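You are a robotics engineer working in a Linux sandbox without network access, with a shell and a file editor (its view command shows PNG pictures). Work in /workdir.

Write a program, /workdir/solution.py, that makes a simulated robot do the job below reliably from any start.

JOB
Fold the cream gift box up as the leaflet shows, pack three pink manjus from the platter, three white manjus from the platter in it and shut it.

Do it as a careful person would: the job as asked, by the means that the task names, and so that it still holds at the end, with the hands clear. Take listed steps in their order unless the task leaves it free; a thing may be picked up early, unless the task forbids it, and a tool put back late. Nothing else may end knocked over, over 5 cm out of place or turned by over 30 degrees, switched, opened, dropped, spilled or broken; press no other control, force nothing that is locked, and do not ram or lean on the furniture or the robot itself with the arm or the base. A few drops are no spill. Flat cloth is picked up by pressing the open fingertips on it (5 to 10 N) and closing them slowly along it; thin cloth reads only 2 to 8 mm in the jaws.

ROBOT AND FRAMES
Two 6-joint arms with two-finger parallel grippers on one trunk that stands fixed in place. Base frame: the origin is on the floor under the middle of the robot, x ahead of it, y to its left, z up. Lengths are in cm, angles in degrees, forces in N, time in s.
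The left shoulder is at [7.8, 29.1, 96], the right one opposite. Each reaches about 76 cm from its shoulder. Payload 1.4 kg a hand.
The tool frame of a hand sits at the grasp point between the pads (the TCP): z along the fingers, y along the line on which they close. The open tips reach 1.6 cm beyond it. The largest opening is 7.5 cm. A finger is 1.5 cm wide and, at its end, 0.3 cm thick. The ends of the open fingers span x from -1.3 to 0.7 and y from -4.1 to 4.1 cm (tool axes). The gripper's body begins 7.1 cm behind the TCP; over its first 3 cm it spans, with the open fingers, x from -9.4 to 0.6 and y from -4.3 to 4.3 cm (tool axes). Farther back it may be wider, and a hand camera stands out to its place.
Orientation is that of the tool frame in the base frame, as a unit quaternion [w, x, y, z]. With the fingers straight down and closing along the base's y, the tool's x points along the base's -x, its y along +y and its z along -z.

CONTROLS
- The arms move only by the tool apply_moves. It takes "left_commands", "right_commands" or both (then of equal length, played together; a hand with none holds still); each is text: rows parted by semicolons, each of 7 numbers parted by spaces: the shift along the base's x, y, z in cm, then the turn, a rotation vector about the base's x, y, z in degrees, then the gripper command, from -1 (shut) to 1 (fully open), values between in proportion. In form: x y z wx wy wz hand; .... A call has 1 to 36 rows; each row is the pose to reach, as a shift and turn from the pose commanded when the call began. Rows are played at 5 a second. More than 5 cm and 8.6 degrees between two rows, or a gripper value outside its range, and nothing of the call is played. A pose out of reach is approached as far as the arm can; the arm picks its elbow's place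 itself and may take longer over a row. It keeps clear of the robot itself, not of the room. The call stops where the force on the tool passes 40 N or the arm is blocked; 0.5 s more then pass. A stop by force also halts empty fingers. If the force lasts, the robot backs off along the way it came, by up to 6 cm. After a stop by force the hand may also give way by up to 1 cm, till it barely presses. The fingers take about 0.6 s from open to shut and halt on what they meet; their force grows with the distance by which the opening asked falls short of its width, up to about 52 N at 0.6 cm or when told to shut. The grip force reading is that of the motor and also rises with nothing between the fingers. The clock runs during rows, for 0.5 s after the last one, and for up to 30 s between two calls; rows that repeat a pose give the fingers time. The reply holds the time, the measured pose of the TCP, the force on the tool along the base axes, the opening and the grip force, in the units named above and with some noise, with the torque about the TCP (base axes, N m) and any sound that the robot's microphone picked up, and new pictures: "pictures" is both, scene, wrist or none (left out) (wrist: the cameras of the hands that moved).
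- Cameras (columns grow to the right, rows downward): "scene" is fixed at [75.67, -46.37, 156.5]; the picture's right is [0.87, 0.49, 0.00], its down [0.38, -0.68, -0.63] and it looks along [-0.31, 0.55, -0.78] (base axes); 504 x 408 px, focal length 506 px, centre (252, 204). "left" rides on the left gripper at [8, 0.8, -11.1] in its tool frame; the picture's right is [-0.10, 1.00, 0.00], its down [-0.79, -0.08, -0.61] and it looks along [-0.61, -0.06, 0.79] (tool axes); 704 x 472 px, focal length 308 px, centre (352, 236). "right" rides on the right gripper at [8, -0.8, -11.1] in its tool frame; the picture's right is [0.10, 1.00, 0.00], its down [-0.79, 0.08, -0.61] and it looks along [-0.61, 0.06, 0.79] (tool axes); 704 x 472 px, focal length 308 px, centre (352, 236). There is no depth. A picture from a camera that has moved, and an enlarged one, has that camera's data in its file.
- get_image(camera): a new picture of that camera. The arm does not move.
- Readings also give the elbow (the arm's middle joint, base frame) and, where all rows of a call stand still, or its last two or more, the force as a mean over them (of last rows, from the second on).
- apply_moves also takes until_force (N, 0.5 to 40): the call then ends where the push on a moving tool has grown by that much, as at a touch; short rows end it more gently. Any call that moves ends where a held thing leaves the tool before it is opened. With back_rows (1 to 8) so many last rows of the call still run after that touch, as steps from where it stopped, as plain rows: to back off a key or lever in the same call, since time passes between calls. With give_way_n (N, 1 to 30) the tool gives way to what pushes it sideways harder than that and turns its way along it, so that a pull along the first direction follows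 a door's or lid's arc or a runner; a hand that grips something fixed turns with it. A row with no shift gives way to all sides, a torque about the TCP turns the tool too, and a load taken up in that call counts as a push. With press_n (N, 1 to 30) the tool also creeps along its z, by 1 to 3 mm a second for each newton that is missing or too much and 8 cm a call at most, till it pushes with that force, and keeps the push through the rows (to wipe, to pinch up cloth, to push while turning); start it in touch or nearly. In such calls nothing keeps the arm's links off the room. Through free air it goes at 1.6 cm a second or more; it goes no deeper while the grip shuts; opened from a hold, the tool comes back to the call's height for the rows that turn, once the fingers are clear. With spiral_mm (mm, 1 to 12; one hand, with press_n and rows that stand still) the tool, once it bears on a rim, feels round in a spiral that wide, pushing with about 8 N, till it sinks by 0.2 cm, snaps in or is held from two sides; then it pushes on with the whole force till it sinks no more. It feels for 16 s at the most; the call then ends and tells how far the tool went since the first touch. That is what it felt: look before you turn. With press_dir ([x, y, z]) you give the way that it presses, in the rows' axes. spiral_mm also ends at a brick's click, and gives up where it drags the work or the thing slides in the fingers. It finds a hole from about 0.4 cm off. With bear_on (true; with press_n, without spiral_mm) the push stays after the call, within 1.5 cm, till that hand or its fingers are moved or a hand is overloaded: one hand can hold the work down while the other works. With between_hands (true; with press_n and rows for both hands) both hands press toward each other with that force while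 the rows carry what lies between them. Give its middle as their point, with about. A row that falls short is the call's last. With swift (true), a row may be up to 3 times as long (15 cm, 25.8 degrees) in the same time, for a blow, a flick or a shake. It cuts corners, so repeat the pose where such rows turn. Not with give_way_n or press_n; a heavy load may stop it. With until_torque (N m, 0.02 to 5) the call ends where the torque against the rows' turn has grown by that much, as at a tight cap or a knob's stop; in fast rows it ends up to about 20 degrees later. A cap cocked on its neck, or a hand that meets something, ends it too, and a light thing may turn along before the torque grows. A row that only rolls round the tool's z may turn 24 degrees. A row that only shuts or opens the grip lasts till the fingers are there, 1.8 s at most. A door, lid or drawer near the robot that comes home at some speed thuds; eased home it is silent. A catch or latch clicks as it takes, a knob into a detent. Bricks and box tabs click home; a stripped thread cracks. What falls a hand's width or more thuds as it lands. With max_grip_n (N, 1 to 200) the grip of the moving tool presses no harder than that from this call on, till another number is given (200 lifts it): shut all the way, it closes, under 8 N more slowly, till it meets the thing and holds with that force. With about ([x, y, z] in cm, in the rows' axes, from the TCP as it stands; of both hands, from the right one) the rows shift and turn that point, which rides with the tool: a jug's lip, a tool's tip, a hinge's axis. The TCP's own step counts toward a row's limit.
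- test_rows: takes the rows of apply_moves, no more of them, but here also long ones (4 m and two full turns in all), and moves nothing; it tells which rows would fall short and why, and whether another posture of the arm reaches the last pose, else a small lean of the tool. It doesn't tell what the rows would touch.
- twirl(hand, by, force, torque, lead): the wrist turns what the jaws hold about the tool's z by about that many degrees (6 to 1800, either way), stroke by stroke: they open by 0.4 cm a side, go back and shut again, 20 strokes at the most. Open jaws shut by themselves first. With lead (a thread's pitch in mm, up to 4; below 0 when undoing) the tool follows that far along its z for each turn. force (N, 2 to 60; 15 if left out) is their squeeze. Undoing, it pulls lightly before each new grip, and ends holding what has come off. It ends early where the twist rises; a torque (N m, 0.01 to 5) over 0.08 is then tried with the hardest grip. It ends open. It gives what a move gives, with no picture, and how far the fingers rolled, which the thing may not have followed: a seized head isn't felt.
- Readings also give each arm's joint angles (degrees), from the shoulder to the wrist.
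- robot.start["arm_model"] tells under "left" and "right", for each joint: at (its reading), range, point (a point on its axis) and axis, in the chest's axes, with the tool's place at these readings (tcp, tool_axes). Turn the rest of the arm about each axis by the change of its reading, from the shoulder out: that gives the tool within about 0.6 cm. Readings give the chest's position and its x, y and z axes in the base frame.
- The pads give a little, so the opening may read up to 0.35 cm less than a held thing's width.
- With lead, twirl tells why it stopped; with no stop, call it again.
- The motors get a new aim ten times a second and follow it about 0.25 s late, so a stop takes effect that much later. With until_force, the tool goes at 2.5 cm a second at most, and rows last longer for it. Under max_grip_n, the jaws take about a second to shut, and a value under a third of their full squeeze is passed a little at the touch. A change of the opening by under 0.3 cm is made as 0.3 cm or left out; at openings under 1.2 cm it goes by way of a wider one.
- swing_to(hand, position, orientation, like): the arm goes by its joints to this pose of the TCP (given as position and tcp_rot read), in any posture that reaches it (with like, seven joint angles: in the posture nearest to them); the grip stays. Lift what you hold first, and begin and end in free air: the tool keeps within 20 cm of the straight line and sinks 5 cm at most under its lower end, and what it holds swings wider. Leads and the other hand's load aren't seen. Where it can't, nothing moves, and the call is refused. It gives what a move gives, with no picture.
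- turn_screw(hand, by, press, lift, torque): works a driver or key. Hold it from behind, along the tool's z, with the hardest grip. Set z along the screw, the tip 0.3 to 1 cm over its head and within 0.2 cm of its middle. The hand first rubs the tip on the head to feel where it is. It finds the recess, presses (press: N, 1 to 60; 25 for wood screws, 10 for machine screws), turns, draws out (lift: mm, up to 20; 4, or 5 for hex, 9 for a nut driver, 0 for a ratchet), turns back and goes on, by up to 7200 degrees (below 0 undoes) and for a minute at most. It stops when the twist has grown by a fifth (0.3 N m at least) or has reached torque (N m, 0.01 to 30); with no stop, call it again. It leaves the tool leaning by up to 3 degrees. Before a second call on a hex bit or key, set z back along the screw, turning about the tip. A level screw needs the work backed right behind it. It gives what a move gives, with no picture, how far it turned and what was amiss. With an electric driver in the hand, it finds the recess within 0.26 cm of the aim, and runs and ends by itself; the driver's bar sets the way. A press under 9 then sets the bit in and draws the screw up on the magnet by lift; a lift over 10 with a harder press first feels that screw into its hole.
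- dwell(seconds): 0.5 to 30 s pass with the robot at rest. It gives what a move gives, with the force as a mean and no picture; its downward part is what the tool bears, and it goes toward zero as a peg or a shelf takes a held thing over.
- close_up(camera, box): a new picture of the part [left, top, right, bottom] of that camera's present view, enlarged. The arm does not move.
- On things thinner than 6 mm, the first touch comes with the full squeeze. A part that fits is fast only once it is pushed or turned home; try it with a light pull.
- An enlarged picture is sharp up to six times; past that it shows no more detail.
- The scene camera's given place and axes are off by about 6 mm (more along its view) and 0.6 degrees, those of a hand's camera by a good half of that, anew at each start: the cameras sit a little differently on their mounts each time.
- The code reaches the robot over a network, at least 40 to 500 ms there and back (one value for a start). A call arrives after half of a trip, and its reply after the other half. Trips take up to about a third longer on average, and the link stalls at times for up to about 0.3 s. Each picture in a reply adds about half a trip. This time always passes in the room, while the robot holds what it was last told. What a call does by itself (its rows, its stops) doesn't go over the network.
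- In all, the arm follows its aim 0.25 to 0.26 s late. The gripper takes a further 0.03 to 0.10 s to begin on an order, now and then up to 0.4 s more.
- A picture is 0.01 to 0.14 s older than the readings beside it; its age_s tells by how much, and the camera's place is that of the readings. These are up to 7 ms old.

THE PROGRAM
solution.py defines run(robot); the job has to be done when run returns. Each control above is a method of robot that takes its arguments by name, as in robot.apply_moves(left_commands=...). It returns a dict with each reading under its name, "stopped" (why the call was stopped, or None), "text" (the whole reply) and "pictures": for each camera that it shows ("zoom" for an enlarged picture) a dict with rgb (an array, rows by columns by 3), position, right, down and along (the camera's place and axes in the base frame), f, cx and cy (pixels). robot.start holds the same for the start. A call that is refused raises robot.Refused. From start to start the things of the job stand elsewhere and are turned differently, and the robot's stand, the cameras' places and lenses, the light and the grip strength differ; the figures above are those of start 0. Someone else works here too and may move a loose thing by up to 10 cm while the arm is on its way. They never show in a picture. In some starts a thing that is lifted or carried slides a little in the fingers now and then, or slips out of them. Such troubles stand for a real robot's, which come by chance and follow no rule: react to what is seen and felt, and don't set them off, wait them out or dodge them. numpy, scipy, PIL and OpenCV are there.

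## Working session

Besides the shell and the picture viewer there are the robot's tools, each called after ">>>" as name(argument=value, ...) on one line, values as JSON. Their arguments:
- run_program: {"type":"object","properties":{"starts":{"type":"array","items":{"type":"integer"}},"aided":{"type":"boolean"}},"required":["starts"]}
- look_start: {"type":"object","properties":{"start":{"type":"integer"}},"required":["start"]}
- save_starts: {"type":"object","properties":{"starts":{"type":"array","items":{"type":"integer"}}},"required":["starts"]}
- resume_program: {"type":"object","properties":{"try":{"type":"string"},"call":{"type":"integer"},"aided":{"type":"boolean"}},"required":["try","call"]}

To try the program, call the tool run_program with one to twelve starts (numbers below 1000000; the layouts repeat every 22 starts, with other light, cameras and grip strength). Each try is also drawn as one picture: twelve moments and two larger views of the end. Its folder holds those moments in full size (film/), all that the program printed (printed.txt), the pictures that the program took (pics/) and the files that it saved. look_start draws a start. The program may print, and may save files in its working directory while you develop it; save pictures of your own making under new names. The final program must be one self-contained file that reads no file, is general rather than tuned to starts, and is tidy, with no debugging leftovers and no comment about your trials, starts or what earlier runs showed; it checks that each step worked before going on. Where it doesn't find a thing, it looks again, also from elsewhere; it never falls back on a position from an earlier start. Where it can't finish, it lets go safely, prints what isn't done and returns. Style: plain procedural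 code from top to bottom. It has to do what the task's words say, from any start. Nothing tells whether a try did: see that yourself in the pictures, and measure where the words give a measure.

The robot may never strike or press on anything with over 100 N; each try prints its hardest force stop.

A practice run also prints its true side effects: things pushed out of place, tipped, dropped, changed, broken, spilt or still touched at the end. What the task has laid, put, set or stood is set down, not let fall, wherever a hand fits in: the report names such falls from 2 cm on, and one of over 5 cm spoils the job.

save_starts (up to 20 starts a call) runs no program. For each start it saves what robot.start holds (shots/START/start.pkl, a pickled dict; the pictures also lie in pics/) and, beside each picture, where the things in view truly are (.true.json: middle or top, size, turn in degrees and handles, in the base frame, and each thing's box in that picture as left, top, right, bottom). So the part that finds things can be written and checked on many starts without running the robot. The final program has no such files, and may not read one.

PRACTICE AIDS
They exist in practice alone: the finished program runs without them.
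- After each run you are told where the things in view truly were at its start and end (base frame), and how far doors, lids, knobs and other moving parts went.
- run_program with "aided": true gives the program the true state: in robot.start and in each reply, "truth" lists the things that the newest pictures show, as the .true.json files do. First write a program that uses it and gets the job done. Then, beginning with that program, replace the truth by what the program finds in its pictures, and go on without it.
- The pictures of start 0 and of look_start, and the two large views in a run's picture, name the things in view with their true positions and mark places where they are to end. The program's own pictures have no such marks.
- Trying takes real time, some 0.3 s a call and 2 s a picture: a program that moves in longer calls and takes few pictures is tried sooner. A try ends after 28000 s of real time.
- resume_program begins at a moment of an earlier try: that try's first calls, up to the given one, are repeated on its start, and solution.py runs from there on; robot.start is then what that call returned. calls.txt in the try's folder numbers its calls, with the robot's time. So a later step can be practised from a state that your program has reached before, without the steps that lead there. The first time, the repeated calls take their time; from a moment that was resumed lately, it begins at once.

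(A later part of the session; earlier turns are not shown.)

```bash
cd /workdir; ls; ls dev; cat mk.sh
```

```text
__pycache__
dev
mk.sh
mont.py
pics
runs
shots
solution.py
start0
tab.py
view
an1.py
an2.py
an3.py
an4.py
an5.py
an6.py
body.py
boxfk.py
cal0.py
core.py
devlib.py
dry.py
e0.py
e1.py
e2.py
e3.py
e4.py
e5.py
e6.py
e7.py
edge.py
f1.py
f2.py
kin.py
lib0.py
model.py
rect.py
room.py
vis0.py
#!/bin/bash
cd /workdir/dev
( cat core.py body.py model.py boxfk.py room.py; sed -e '/^from model/d' -e 's/project(/project0(/g' edge.py; cat vis0.py devlib.py cal0.py "$@" ) > ../solution.py
python3 -m py_compile ../solution.py
```

```bash
cd /workdir/dev; cat core.py model.py boxfk.py
```

```text
import numpy as np
import cv2
from scipy.ndimage import map_coordinates
from scipy.optimize import least_squares
from scipy.spatial.distance import cdist
from scipy.spatial.transform import Rotation

HANDS = ('left', 'right')
OTHER = {'left': 'right', 'right': 'left'}
SIDE = {'left': 1, 'right': -1}
TABLE = 72.0
JOINTS = [0, 1, 3, 4, 5, 6]
CHEST = np.array([0.0, 0.0, 96.0])
LAG = np.array([0.33, 0.8, 0.45, 0.35, 0.45, 0.3])
STIFFNESS = np.array([80.0, 80.0, 80.0, 10.0, 10.0, 10.0])
TIP = np.array([0.0, 0.0, 1.6])
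UP = np.array([0.0, 0.0, 1.0])
S = {}


class Trouble(Exception):
    """A step that could not be done."""


# ---------------------------------------------------------------- geometry

def unit(v):
    v = np.array(v, float)
    return v / np.linalg.norm(v)


def turn(v):
    """Rotation matrix of a rotation vector in degrees."""
    x, y, z = np.radians(v)
    a = np.sqrt(x * x + y * y + z * z)
    if a < 1e-15:
        return np.eye(3)
    K = np.array([[0, -z, y], [z, 0, -x], [-y, x, 0]]) / a
    return np.eye(3) + np.sin(a) * K + (1 - np.cos(a)) * K @ K


def rotvec(R):
    v = np.array([R[2, 1] - R[1, 2], R[0, 2] - R[2, 0], R[1, 0] - R[0, 1]]) / 2
    sine, cosine = np.sqrt(v @ v), (R[0, 0] + R[1, 1] + R[2, 2] - 1) / 2
    if cosine < -0.9:
        return np.degrees(Rotation.from_matrix(R).as_rotvec())
    return np.degrees(v * np.arctan2(sine, cosine) / max(sine, 1e-15))


def frame(z, x=None, y=None):
    """Tool axes from the fingers' direction and a hint for its x or y axis."""
    z = unit(z)
    if x is not None:
        x = unit(np.array(x, float) - z * (z @ x))
        return np.c_[x, np.cross(z, x), z]
    y = unit(np.array(y, float) - z * (z @ y))
    return np.c_[np.cross(y, z), y, z]


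# ---------------------------------------------------------------- arm model

def chain(h, q):
    """Nominal TCP, tool axes, joint points and joint axes at the angles q."""
    m = S['arm'][h]
    R, t, P, A = np.eye(3), CHEST, np.empty((6, 3)), np.empty((6, 3))
    for j in range(6):
        P[j], A[j] = R @ m['point'][j] + t, R @ m['axis'][j]
        R = R @ turn(m['axis'][j] * (q[j] - m['at'][j]))
        t = P[j] - R @ m['point'][j]
    return R @ m['tcp'] + t, R @ m['axes'], P, A


def gravity_torques(O, P, A):
    centres = np.array([(P[1] + P[2]) / 2, (P[2] + P[3]) / 2, P[3], P[4], P[5] + 4 * O[:, 2]])
    weights = np.triu(np.ones((6, 6)))[:, 1:] * [0.137, 0.098, 0.044, 0.039, 0.088]
    arms = weights @ centres - weights.sum(1)[:, None] * P
    return arms[:, 0] * A[:, 1] - arms[:, 1] * A[:, 0]


def true_chain(h, q, cal=None):
    """As chain, with the joint offsets, the sag and the mounting found by calibration."""
    c = S['cal'][h] if cal is None else cal
    _, O, P, A = chain(h, q)
    T, O, P, A = chain(h, q + c[0:6] + c[6:12] * gravity_torques(O, P, A))
    R, pivot = turn(c[12:15]), np.array([40.0, 15.0, 72.0])
    shift = pivot + c[15:18] - R @ pivot
    return R @ (T + O @ c[18:21]) + shift, R @ O, P @ R.T + shift, A @ R.T


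def solve(h, p, R, q, model=true_chain, rounds=40):
    """Joint angles for a TCP pose, and how far they fall short of it."""
    lo, hi = S['arm'][h]['range']
    for _ in range(rounds):
        T, O, P, A = model(h, q)
        e = np.r_[p - T, 20 * np.radians(rotvec(R @ O.T))]
        if np.abs(e).max() < 0.005:
            break
        J = np.r_[np.cross(A, T - P).T, 20 * A.T]
        d = np.degrees(np.linalg.solve(J.T @ J + 0.3 * np.eye(6), J.T @ e))
        q = np.clip(q + d * min(1, 25 / np.abs(d).max()), lo + 1.5, hi - 1.5)
    return q, np.abs(e).max()


def reading(h):
    r = S['reply']
    w, x, y, z = r[h + '_tcp_rot']
    return np.array(r[h + '_position'], float), Rotation.from_quat([x, y, z, w]).as_matrix()


def joints(h):
    """Measured joint angles, with the play of the first joint taken off."""
    q = np.array(S['reply'][h + '_joint angles'])[JOINTS]
    q[0] -= 0.16 * np.tanh((S['sent'][h][0] - q[0]) / 0.1)
    return q


def pose(h):
    """Where the middle between the fingertips truly is, and the tool's axes."""
    T, O = true_chain(h, joints(h))[:2]
    return T + O @ TIP, O


# ---------------------------------------------------------------- motion

def begin(robot):
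    S.update(robot=robot, reply=robot.start, arm={}, cal={}, sent={}, command={}, aim={}, grip={}, lag={}, mount={}, things={}, angle={})
    for h in HANDS:
        m = robot.start['arm_model'][h]
        part = {k: np.array(m[k], float)[JOINTS] for k in ('at', 'point', 'axis', 'range')}
        S['arm'][h] = dict(at=part['at'], point=part['point'], axis=[unit(a) for a in part['axis']],
                           range=part['range'].T, tcp=np.array(m['tcp']),
                           axes=Rotation.from_matrix(np.array(m['tool_axes']).T).as_matrix())
        S['cal'][h] = CAL_MEAN.copy()
        S['grip'][h] = 7.5
        restart(h)


def restart(h):
    """Take the measured pose as the commanded one, as the robot does at a stop."""
    S['sent'][h] = np.array(S['reply'][h + '_joint angles'])[JOINTS]
    S['command'][h] = chain(h, S['sent'][h])[:2]
    S['aim'][h] = S['sent'][h].copy()
    S['lag'][h] = np.zeros(6)


def call(name, **arguments):
    reply = getattr(S['robot'], name)(**arguments)
    if 'left_position' in reply:
        S['reply'] = reply
    return reply


def aim(h):
    """The fingertip pose that the hand was last sent to."""
    T, O = true_chain(h, S['aim'][h])[:2]
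    return T + O @ TIP, O


def way(p=None, R=None, gap=None, push=None, **angle):
    """A waypoint: fingertip place, tool axes, opening and a force to exert. None keeps the last."""
    return dict(p=None if p is None else np.array(p, float), R=R, gap=gap, push=push, angle=angle)


def plan(paths, speed=3.0, spin=6.0):
    """Rows of joint angles, opening and force that lead through the waypoints of each hand."""
    rows = {h: [] for h in paths}
    last = {h: (*aim(h), S['grip'][h], S.get('push', {}).get(h, np.zeros(3)), S['aim'][h]) for h in paths}
    for i in range(max(len(v) for v in paths.values())):
        goal, n = {}, 1
        for h, path in paths.items():
            w = path[i] if i < len(path) else way()
            goal[h] = [old if w[k] is None else w[k] for k, old in zip(('p', 'R', 'gap', 'push'), last[h])]
            n = max(n, np.linalg.norm(goal[h][0] - last[h][0]) / speed,
                    np.linalg.norm(rotvec(goal[h][1] @ last[h][1].T)) / spin,
                    np.linalg.norm(np.subtract(goal[h][3], last[h][3])) / 2.0)
        n = int(np.ceil(n - 1e-3))
        for h in paths:
            p0, R0, gap0, push0, q = last[h]
            p1, R1, gap1, push1 = goal[h]
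            for f in np.arange(1, n + 1) / n:
                R = turn(f * rotvec(R1 @ R0.T)) @ R0
                q, short = solve(h, p0 + f * (p1 - p0) - R @ TIP, R, q)
                if short > 0.3:
                    raise Trouble('the %s hand cannot reach %s' % (h, np.round(p1, 1)))
                rows[h].append((q, gap0 + f * (gap1 - gap0), push0 + f * (np.array(push1) - push0)))
            last[h] = (p1, R1, gap1, np.array(push1, float), q)
    return rows


def play(rows, hold=0, **options):
    """Send planned rows, leading each joint by its friction and by the force it is to exert."""
    rows = {h: r + r[-1:] * hold for h, r in rows.items()}
    for first in range(0, len(next(iter(rows.values()))), 36):
        commands = {}
        for h in rows:
            lines, (p0, R0) = [], S['command'][h]
            for q, gap, push in rows[h][first:first + 36]:
                S['lag'][h] = np.clip(S['lag'][h] + 4 * (q - S['aim'][h]), -LAG, LAG)
                T, O, P, A = chain(h, q)
                torque = np.cross(A, T + O @ TIP - P) @ push / 100
                lo, hi = S['arm'][h]['range']
                S['sent'][h] = np.clip(q + S['lag'][h] + np.degrees(torque / STIFFNESS), lo + 0.3, hi - 0.3)
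                S['aim'][h], S['grip'][h] = q, gap
                S.setdefault('push', {})[h] = push
                S['command'][h] = p, R = chain(h, S['sent'][h])[:2]
                lines.append(' '.join('%.3f' % v for v in (*(p - p0), *rotvec(R @ R0.T), np.clip(gap / 3.75 - 1, -1, 1))))
            commands[h + '_commands'] = '; '.join(lines)
        reply = call('apply_moves', pictures='none', **commands, **options)
        if reply['stopped'] or 'out of reach' in reply['text']:
            for h in rows:
                restart(h)
                S['push'][h] = np.zeros(3)
            return reply['stopped'] or 'out of reach'
    return None


def move(speed=3.0, spin=6.0, hold=0, options=None, **paths):
    return play(plan({h: w if isinstance(w, list) else [w] for h, w in paths.items()}, speed, spin), hold, **(options or {}))


# ---------------------------------------------------------------- calibration
# joint offsets, sag per N m, base turn and shift, tool shift, camera turn and shift
CAL_MEAN = np.r_[np.zeros(6), 0, 0.05, 0.03, 0.52, 0.6, 0, 0, -0.9, 0, 0, 0, 0.3, np.zeros(9)]
CAL_SPREAD = np.r_[1, 1, 1, 1.5, 1.5, 4, 1e-3, 0.02, 0.04, 0.1, 0.3, 1e-3, [0.6] * 3, [0.8] * 3, [0.1] * 3, [0.35] * 3, [0.35] * 3]


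def camera_pose(h, q, cal=None):
    c = S['cal'][h] if cal is None else cal
    T, O = true_chain(h, q, c)[:2]
    R, t = S['mount'][h]
    return O @ turn(c[21:24]) @ R, T + O @ (t + c[24:27])
import numpy as np
# name: (parent, hinge point, hinge axis, outline) in flat blank coordinates
def mirror(P): return [(-x,y) for x,y in P][::-1]
EAR=[(10.45,7.35),(15.0,7.35),(15.0,11.25),(14.0,13.2),(10.45,13.2)]
WING=[(9.75,13.35),(10.55,13.65),(11.75,14.55),(13.05,16.3),(13.95,18.15),(13.95,24.75),(9.75,26.35)]
PANELS={
 'base':(None,None,None,[(-10.15,-7.65),(10.15,-7.65),(10.15,7.65),(-10.15,7.65)]),
 'rs':('base',(10.15,0),(0,-1),[(10.15,-7.35),(15.2,-7.35),(15.2,7.35),(10.15,7.35)]),
 'ls':('base',(-10.15,0),(0,1),mirror([(10.15,-7.35),(15.2,-7.35),(15.2,7.35),(10.15,7.35)])),
 'rbe':('rs',(0,7.33),(1,0),EAR),
 'lbe':('ls',(0,7.33),(1,0),mirror(EAR)),
 'rfe':('rs',(0,-7.33),(-1,0),[(x,-y) for x,y in EAR][::-1]),
 'lfe':('ls',(0,-7.33),(-1,0),[(-x,-y) for x,y in EAR]),
 'fw':('base',(0,-7.65),(-1,0),[(-10.25,-12.75),(10.25,-12.75),(10.25,-7.65),(-10.25,-7.65)]),
 'wt':('fw',(0,-12.75),(-1,0),[(-9.85,-13.44),(9.85,-13.44),(9.85,-12.75),(-9.85,-12.75)]),
 'iw':('wt',(0,-13.44),(-1,0),[(-9.55,-18.22),(-7.2,-18.22),(-7.2,-18.52),(-3.95,-18.52),(-3.95,-18.22),(3.95,-18.22),(3.95,-18.52),(7.2,-18.52),(7.2,-18.22),(9.55,-18.22),(9.85,-13.44),(-9.85,-13.44)]),
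 'bw':('base',(0,7.65),(1,0),[(-10.15,7.65),(10.15,7.65),(10.15,12.78),(-10.15,12.78)]),
 'l':('bw',(0,12.78),(1,0),[(-9.75,12.78),(9.75,12.78),(9.75,27.1),(-9.75,27.1)]),
 'rlw':('l',(9.75,0),(0,-1),WING),
 'llw':('l',(-9.75,0),(0,1),mirror(WING)),
 'lf':('l',(0,27.1),(1,0),[(-9.2,27.1),(9.2,27.1),(8.05,31.35),(-8.05,31.35)]),
}
SLOTS=[[(3.75,-7.15),(7.4,-7.15),(7.4,-6.69),(3.75,-6.69)],[(-3.75,-7.15),(-7.4,-7.15),(-7.4,-6.69),(-3.75,-6.69)]]

# ---------------------------------------------------------------- the box
SLABS = {name: (np.r_[(np.min(v[3], 0) + np.max(v[3], 0)) / 2, 0.15], np.r_[np.ptp(v[3], axis=0) / 2, 0.15])
         for name, v in PANELS.items()}


def panel_poses(angle):
    """For each panel, the turn and shift that take its flat place to its folded one (box frame)."""
    poses = {}
    for name, (parent, point, axis, _) in PANELS.items():
        R, t = poses.get(parent, (np.eye(3), np.zeros(3)))
        if parent:
            hinge, Rh = np.array([*point, 0.15]), turn(np.array([*axis, 0.0]) * angle.get(name, 0.0))
            R, t = R @ Rh, t + R @ (hinge - Rh @ hinge)
        poses[name] = R, t
    return poses


def on_panel(name, x, y, **changes):
    """A point in the middle of the card and the panel's axes, in the base frame."""
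    R, t = panel_poses({**S['angle'], **changes})[name]
    o, B = S['box']
    return o + B @ (R @ [x, y, 0.15] + t), B @ R


def touching(R, edge, normal, outward, depth):
    """Fingertip place at which the shut fingers, reaching over a panel's edge by depth, touch its face."""
    tips = np.array([(x, y, 0) for x in (0.6, -0.55) for y in (0.22, -0.22)]) @ R.T
    rays = np.array([(x, y, -1) for x in (0, -0.9) for y in (0.175, -0.175)]) @ R.T
    sunk = -depth - (tips @ outward).min()
    length = np.clip(-(tips @ outward + sunk) / np.maximum(rays @ outward, 1e-3), 0, 4)
    corners = np.r_[tips, tips + length[:, None] * rays]
    return edge + sunk * outward - (0.15 + (corners @ normal).max()) * normal
```

```bash
cd /workdir/dev; cat room.py f2.py e7.py
```

```text
# ---------------------------------------------------------------- finding room
def radial(h, p):
    return unit([p[0] - 6, p[1] - SIDE[h] * 30, 0])


def tool(h, p, pitch, side=0, roll=0):
    """Tool axes pitched away from the shoulder, leant sideways and rolled."""
    r = radial(h, p)
    return turn(side * r) @ turn(-pitch * np.cross(UP, r)) @ frame(-UP, x=-r) @ turn([0, 0, roll])


def posture(h, p, R, spare=5.0):
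    """Rough joint angles for a fingertip pose, or None where it is out of reach."""
    wrist = p + R @ [-4.4, 0, -18.3]
    r = radial(h, wrist)
    across = np.cross(UP, r)
    z = R[:, 2]
    link = unit(z - across * (z @ across))
    d = wrist - 7.4 * link - [6, SIDE[h] * 30, 96] - 2 * r
    cosine = (d @ d - 26.4 ** 2 - 25.2 ** 2) / (2 * 26.4 * 25.2)
    if abs(cosine) > 0.985:
        return None
    bend = np.arccos(cosine)
    shoulder = np.arctan2(d @ r, d[2]) - np.arctan2(25.2 * np.sin(bend), 26.4 + 25.2 * cosine)
    pitch = np.arctan2(link @ r, link[2]) % (2 * np.pi)
    axis = np.cross(link, across)
    q = np.degrees([-SIDE[h] * np.arctan2(r[1], r[0]), shoulder, bend + 0.24, pitch - shoulder - bend - 0.24,
                    np.arccos(-SIDE[h] * z @ across), -SIDE[h] * np.arctan2(R[:, 1] @ axis, -R[:, 0] @ axis)])
    q -= S['cal'][h][:6]
    lo, hi = S['arm'][h]['range']
    return q if np.all(q > lo + spare) and np.all(q < hi - spare) else None


def clearance(h, q, gap, angle=None, touch=()):
    """How much room the arm has to the robot, the table and the things on it; and its balls."""
    c, r = spheres(h, q, gap)
    n = 2 * len(FINGER)
    body = min(bar_clearance(c, r), (box_distance(c, [6, SIDE[h] * 30, 91], [1.5, 1.5, 5]) - 4 - r)[:-2].min())
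    found = [(body - 1.7, 'robot'), ((c[n:, 2] - r[n:]).min() - TABLE - 0.3, 'table')]
    if 'table' not in touch:
        found.append(((c[:n, 2] - r[:n]).min() - TABLE, 'table'))
    for name, (centre, axes, half) in S['things'].items():
        k = n if name in touch else 0
        found.append(((box_distance((c[k:] - centre) @ axes, 0, half) - r[k:]).min(), name))
    if S.get('box'):
        o, B = S['box']
        local = (c - o) @ B
        for name, (R, t) in panel_poses({**S['angle'], **(angle or {})}).items():
            k = n if name in touch or ('table' in touch and R[2, 2] > 0.99 and abs(t[2]) < 0.3) else 0
            found.append(((box_distance((local[k:] - t) @ R, *SLABS[name]) - r[k:]).min(), name))
    return min(found), c, r


def apart(a, b):
    return (cdist(a[0], b[0]) - a[1][:, None] - b[1]).min() - 1.0


def rate(h, path, touch, samples=6):
    """The least room along a path, and the balls that the arm fills on it."""
    least, balls = (99.0, ''), []
    for i in np.unique(np.linspace(0, len(path) - 1, samples).round().astype(int))[::-1]:
        w = path[i]
        q = posture(h, w['p'], w['R'])
        if q is None:
            return None
        room, c, r = clearance(h, q, w['gap'] or 0, w.get('angle'), touch)
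        least = min(least, room)
        balls.append((c, r))
        if least[0] < -0.5:
            return None
    return least, tuple(np.concatenate(b) for b in zip(*balls))


def ranked(options, enough=2.0, keep=40):
    """Options (cost, hand, path, what may be touched), best first by room less cost."""
    found = []
    for cost, h, path, touch in sorted(options, key=lambda o: o[0]):
        if len(found) >= keep:
            break
        rating = rate(h, path, touch)
        if rating:
            found.append(dict(cost=cost, hand=h, path=path, room=min(rating[0][0], enough), why=rating[0], balls=rating[1]))
    return sorted(found, key=lambda o: o['cost'] - o['room'])


def choose(options, what):
    found = ranked(options)
    if not found:
        raise Trouble('no room to ' + what)
    debug(what, found[0])
    return found[0]


def choose_pair(options, helpers, what, extra=lambda a, b: 0.0):
    """The best working path together with a place for the other hand."""
    best, support = None, {}
    for a in ranked(options)[:15]:
        h = OTHER[a['hand']]
        if h not in support:
            support[h] = ranked(helpers(h), keep=400)
        for b in support[h]:
            cost = a['cost'] + b['cost'] + extra(a, b)
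            if best is None or min(a['room'], b['room']) - cost > best[0]:
                room = min(a['room'], b['room'], apart(a['balls'], b['balls']))
                if room > -0.3 and (best is None or room - cost > best[0]):
                    best = room - cost, a, b
    if best is None:
        raise Trouble('no room to ' + what)
    debug(what, *best[1:])
    return best[1:]


def joint_rows(h, stops, gap):
    """Rows that lead through the given joint angles."""
    rows = []
    for a, b in zip(stops, stops[1:]):
        marks = [chain(h, a + f * (b - a)) for f in np.linspace(0, 1, 5)]
        steps = max(max(np.linalg.norm(u[0] - v[0]) / 3.0, np.linalg.norm(rotvec(u[1] @ v[1].T)) / 6.0)
                    for u, v in zip(marks, marks[1:]))
        n = max(1, int(np.ceil(4 * steps)))
        rows += [(a + f * (b - a), gap, np.zeros(3)) for f in np.arange(1, n + 1) / n]
    return rows


def exact(h, p, R):
    q = posture(h, p, R, spare=2.0)
    if q is not None:
        q, short = solve(h, p - R @ TIP, R, q)
        if short < 0.1:
            return q
    return None


def travel(h, p, R, gap=None):
    """Bring a hand through free air to a fingertip pose."""
    gap = S['grip'][h] if gap is None else gap
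    start, goal = S['aim'][h], exact(h, p, R)
    if goal is None:
        raise Trouble('the %s hand cannot reach %s' % (h, np.round(p, 1)))
    other = spheres(OTHER[h], S['aim'][OTHER[h]], S['grip'][OTHER[h]])

    def room(q):
        least, c, r = clearance(h, q, gap)
        return min(least, (apart((c, r), other), 'arm'))

    def raised(point, axes, height):
        for back in (0.0, 0.5, 1.0):
            rise = max(0.0, TABLE + height - point[2])
            q = exact(h, point + rise * UP - back * rise * radial(h, point), axes)
            if q is not None:
                return [q]
        return []

    home = exact(h, *parked(h))
    best = None
    for via in ([], [home]):
        for height in (0, 8, 12, 17, 23):
            rows = joint_rows(h, [start] + raised(*aim(h), height) + via + raised(p, R, height) + [goal], gap)
            ends = room(start)[0], room(goal)[0]
            score = min((room(q)[0] - min(2.0, ends[0] + 0.4 * i, ends[1] + 0.4 * (len(rows) - 1 - i)))
                        for i, (q, _, _) in enumerate(rows))
            if best is None or score > best[0]:
                best = score, rows
            if score > -0.2:
                break
        if best[0] > -0.2:
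            break
    if best[0] < -0.2: print('   travel score', h, round(best[0], 1), min(room(q) for q, _, _ in best[1]))
    stop = play({h: best[1]})
    if stop:
        raise Trouble('the %s hand was stopped on its way: %s' % (h, stop))


def parked(h):
    p = np.array([28.0, 48.0 if h == 'left' else -32.0, 88.0])
    return p, tool(h, p, 15)


def park(*hands):
    for h in hands:
        travel(h, *parked(h))

# ---------------------------------------------------------------- folding
def sync():
    if globals().get('DRY'): return
    call('get_image',camera='scene'); S['box']=tbox()
    for k,v in D['T'].items():
        if 'now' in v and v['n']==D['n']: S['angle'][k]=v['now']
    print('   sync',S['box'][0][:2],D['T']['box']['yaw'],{k:round(v) for k,v in S['angle'].items() if abs(v)>0.5})

def dev_things():
    m=np.array([x['centre'] for x in D['manju']]); c=m.mean(0); T=turn([0,0,-45])
    S['things']={'platter':(np.array([c[0],c[1],73.8]),T,np.array([7,11,1.8])),
                 'leaflet':(np.array([c[0],c[1],86.0])+T@[-24.5,46,0],T,np.array([21,11,14.0]))}

def leaning(z, camera):
    """Tool axes from directions in the box frame."""
    return frame(V(*z), x=V(*camera))


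def holds(spots, force=16.0):
    def helpers(h):
        options = []
        for x, y, extra in spots:
            p = W(x, y, 0.3)
            for pitch in (0, 15, 25, 35, 45):
                for side in (-30, -15, 0, 15, 30):
                    for roll in (-90, -45, 0, 45, 90):
                        cost = extra + pitch / 60 + abs(side) / 40 + abs(roll) / 300
                        options.append((cost, h, [way(p, tool(h, p, pitch, side, roll), 0.0, -force * UP)], ('table',)))
        return options
    return helpers


def press(b):
    h, w = b['hand'], b['path'][0]
    travel(h, w['p'] - 2.5 * w['R'][:, 2], w['R'], 0.0)
    move(speed=0.7, **{h: [way(w['p'] + 0.4 * UP), way(w['p'], push=w['push'])]})


def release(h):
    p, R = aim(h)
    move(speed=1.0, **{h: [way(push=np.zeros(3)), way(p - 2.5 * R[:, 2])]})


def work(a, b, path, speed=1.0, hold=0):
    """Play a path while the other hand presses and takes up most of the sideways force."""
    load = b['path'][0]['push']
    counter = [way(push=None if w['push'] is None else load - 0.7 * w['push'] * [1, 1, 0]) for w in path]
    return move(speed=speed, hold=hold, **{a['hand']: path, b['hand']: counter})


def edge_path(name, sx, y, R, stage, squeeze):
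    """Waypoints that raise a side: first by the pad's grip on its edge, then from below it and over."""
    gap, out, axis = 6.5, V(sx, 0, 0), V(0, -sx, 0)
    hinge, pad = W(sx * 10.15, y, 0.15), np.array([0, np.sign(R[:, 1] @ out) * gap / 2, 0])
    lean = (4, 12)[stage]

    def at(point, tilt, push, a):
        Ra = turn(tilt * axis) @ R
        return way(point - Ra @ pad, Ra, gap, push, **{name: a})

    edge = hinge + 5.05 * out - 0.15 * UP
    path = [at(edge + 1.2 * out + 2.5 * UP, -lean, np.zeros(3), 0), at(edge + 1.1 * out + 0.5 * UP, -lean, np.zeros(3), 0),
            at(edge + 0.9 * out, -lean, -2.5 * UP, 0), at(edge, -lean, -2.5 * UP - squeeze * out, 0)]
    for a in ((5, 10, 15, 20, 25, 30), (15, 23, 31, 39, 47, 55, 63, 71, 79, 87, 95, 103, 111, 119, 127))[stage]:
        c, s = cs(a)
        r, t = c * out + s * UP, c * UP - s * out
        if stage == 0:
            path.append(at(hinge + 5.05 * r - 0.15 * t, 0.8 * min(a, 20) - lean, np.interp(a, [0, 20], [2.5, 4]) * t - squeeze * r, a))
        else:
            deep = np.interp(a, [15, 80], [0.8, 1.3])
            point = hinge + 5.05 * r + 0.15 * out - deep * UP if a < 90 else hinge + (5.05 - deep) * r - 0.15 * t
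            push = np.interp(a, [15, 100], [3, 4.5]) * t - np.interp(a, [15, 60], [squeeze, 0]) * r
            path.append(at(point, np.interp(a, [40, 90], [-lean, -4]), push, a))
    return path


def fold_side(name, hands):
    sx = 1 if name == 'rs' else -1
    options = []
    for h in hands:
        for y in (-6, -4, -2, 0, 2, 4, 6):
            for camera in (-1, 1):
                for tilt in (0, -0.1, 0.1):
                    R = leaning((0, tilt, -1), (0, camera, 0))
                    path = edge_path(name, sx, y, R, 0, 11.0) + edge_path(name, sx, y, R, 1, 5.0)
                    options.append((abs(y) / 12 + abs(tilt) * 20, h, path, ('table', name, name[0] + 'fe', name[0] + 'be')))
    spots = [(-sx * x, y, (8 - x) / 20 * 0) for x in (3, 6) for y in (-5, -2.5, 0, 2.5, 5)]
    a, b = choose_pair(options, holds(spots), 'fold the ' + name,
                       lambda a, b: abs((a['path'][3]['p'] - b['path'][0]['p']) @ V(0, 1, 0)) / 4)
    h, first, second = a['hand'], a['path'][:10], a['path'][10:]
    press(b)
    travel(h, first[0]['p'], first[0]['R'], first[0]['gap'])
    work(a, b, first[1:4], 0.6); show('in', [h])
    work(a, b, first[4:], 1.5); show('lift', [h])
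    work(a, b, [way(first[-1]['p'] + V(sx, 0, 0), push=np.zeros(3)), second[0]]); show('off', [h])
    work(a, b, second[1:4], 0.6); show('under', [h])
    work(a, b, second[4:10], 1.0); show('55', [h])
    work(a, b, second[10:], 1.0, 1); show('over', [h])
    work(a, b, [dict(w, push=np.zeros(3)) for w in second[-2:9:-2]] + [way(second[10]['p'] + V(0.5 * sx, 0, 3))]); show('back', [h])
    S['angle'][name] = 67
    release(b['hand'])
    park(h, b['hand'])


def carry(centre, yaw):
    o, B = S['box']
    o2, B2 = np.array([*centre, TABLE]), turn([0, 0, yaw])
    options = []
    for h in HANDS:
        for name, sx in (('ls', -1), ('rs', 1)):
            if S['angle'].get(name, 0) > 45:
                for y in (-4, 0, 3, 5.5):
                    for camera in (-1, 1):
                        for lean in (0.0, 0.15, 0.3):
                            R = leaning((-sx * lean, 0, -1), (0, camera, 0))
                            p = on_panel(name, sx * 13.2, y)[0]
                            options.append((abs(y - 3) / 10 + (0.3 - lean) * 2, h, [way(p - 4 * R[:, 2], R, 4.0), way(p, R, 4.0)], (name,)))
    for a in ranked(options):
        h, (above, grip) = a['hand'], a['path']
        goal = way(o2 + B2 @ B.T @ (grip['p'] - o) + 0.2 * UP, B2 @ B.T @ grip['R'], 4.0)
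        S['box'] = o2, B2
        fits = rate(h, [goal, dict(goal, p=goal['p'] - 4 * goal['R'][:, 2])], ('ls', 'rs'))
        S['box'] = o, B
        if fits and fits[0][0] > 0.3:
            break
    else:
        raise Trouble('no room to move the box')
    debug('carry', a)
    travel(h, above['p'], above['R'], 4.0)
    move(speed=1.0, hold=3, **{h: [grip, way(gap=0.0)]}); show('grip', [h])
    move(speed=1.0, spin=3, hold=1, **{h: dict(goal, gap=0.0)})
    S['box'] = o2, B2; show('moved', [h])
    move(speed=1.0, **{h: [way(gap=3.0), way(), way(), way(goal['p'] - 4 * goal['R'][:, 2])]})
    park(h)


def fold_ear(name, last=165, radius=4.2, depth=1.7, force=1.3):
    sx, sy = (1 if name[0] == 'r' else -1), (1 if name[1] == 'b' else -1)
    options, angles = [], [-20] + list(range(0, last, 15)) + [last]
    places = [on_panel(name, sx * 15.0, sy * (7.33 + radius), **{name: a}) for a in angles]
    for h in HANDS:
        for pitch in (-10, 0, 10, 20, 30):
            for side in (-20, 0, 20):
                for roll in (-90, -45, 0, 45, 90):
                    R = tool(h, places[6][0], pitch, side, roll)
                    path = [way(touching(R, edge, P[:, 2], sx * P[:, 0], depth), R, 0.0, force * np.clip(a / 60, 0, 1) * P[:, 2], **{name: a})
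                            for a, (edge, P) in zip(angles, places)]
                    slant = np.degrees(np.arccos(-R[:, 2] @ places[0][1][:, 0] * sx))
                    options.append((slant / 25 + abs(R[:, 0] @ V(0, -sy, 0) - 1) / 2, h, path, (name, name[0] + 's')))
    a, b = choose_pair(options, holds([(-sx * x, y, 0) for x in (2, 6) for y in (-4.5, 0, 4.5)], 10), 'fold the ' + name)
    h, path = a['hand'], a['path']
    press(b)
    travel(h, path[0]['p'] + 3 * UP, path[0]['R'], 0.0)
    work(a, b, path[:8]); show('90', [h])
    work(a, b, path[8:], hold=1); show('over', [h])
    work(a, b, [dict(w, push=np.zeros(3)) for w in path[:6:-2]] + [way(path[6]['p']), way(path[6]['p'] + 3 * UP)]); show('back', [h])
    S['angle'][name] = 85
    release(b['hand'])
    park(h, b['hand'])
def run(robot):
    resume(robot,'010',24); dev_things()
    fold_side('ls',['left']); sync()
    carry((38.2,12.5),-45); sync()
    fold_side('rs',HANDS); sync()
```

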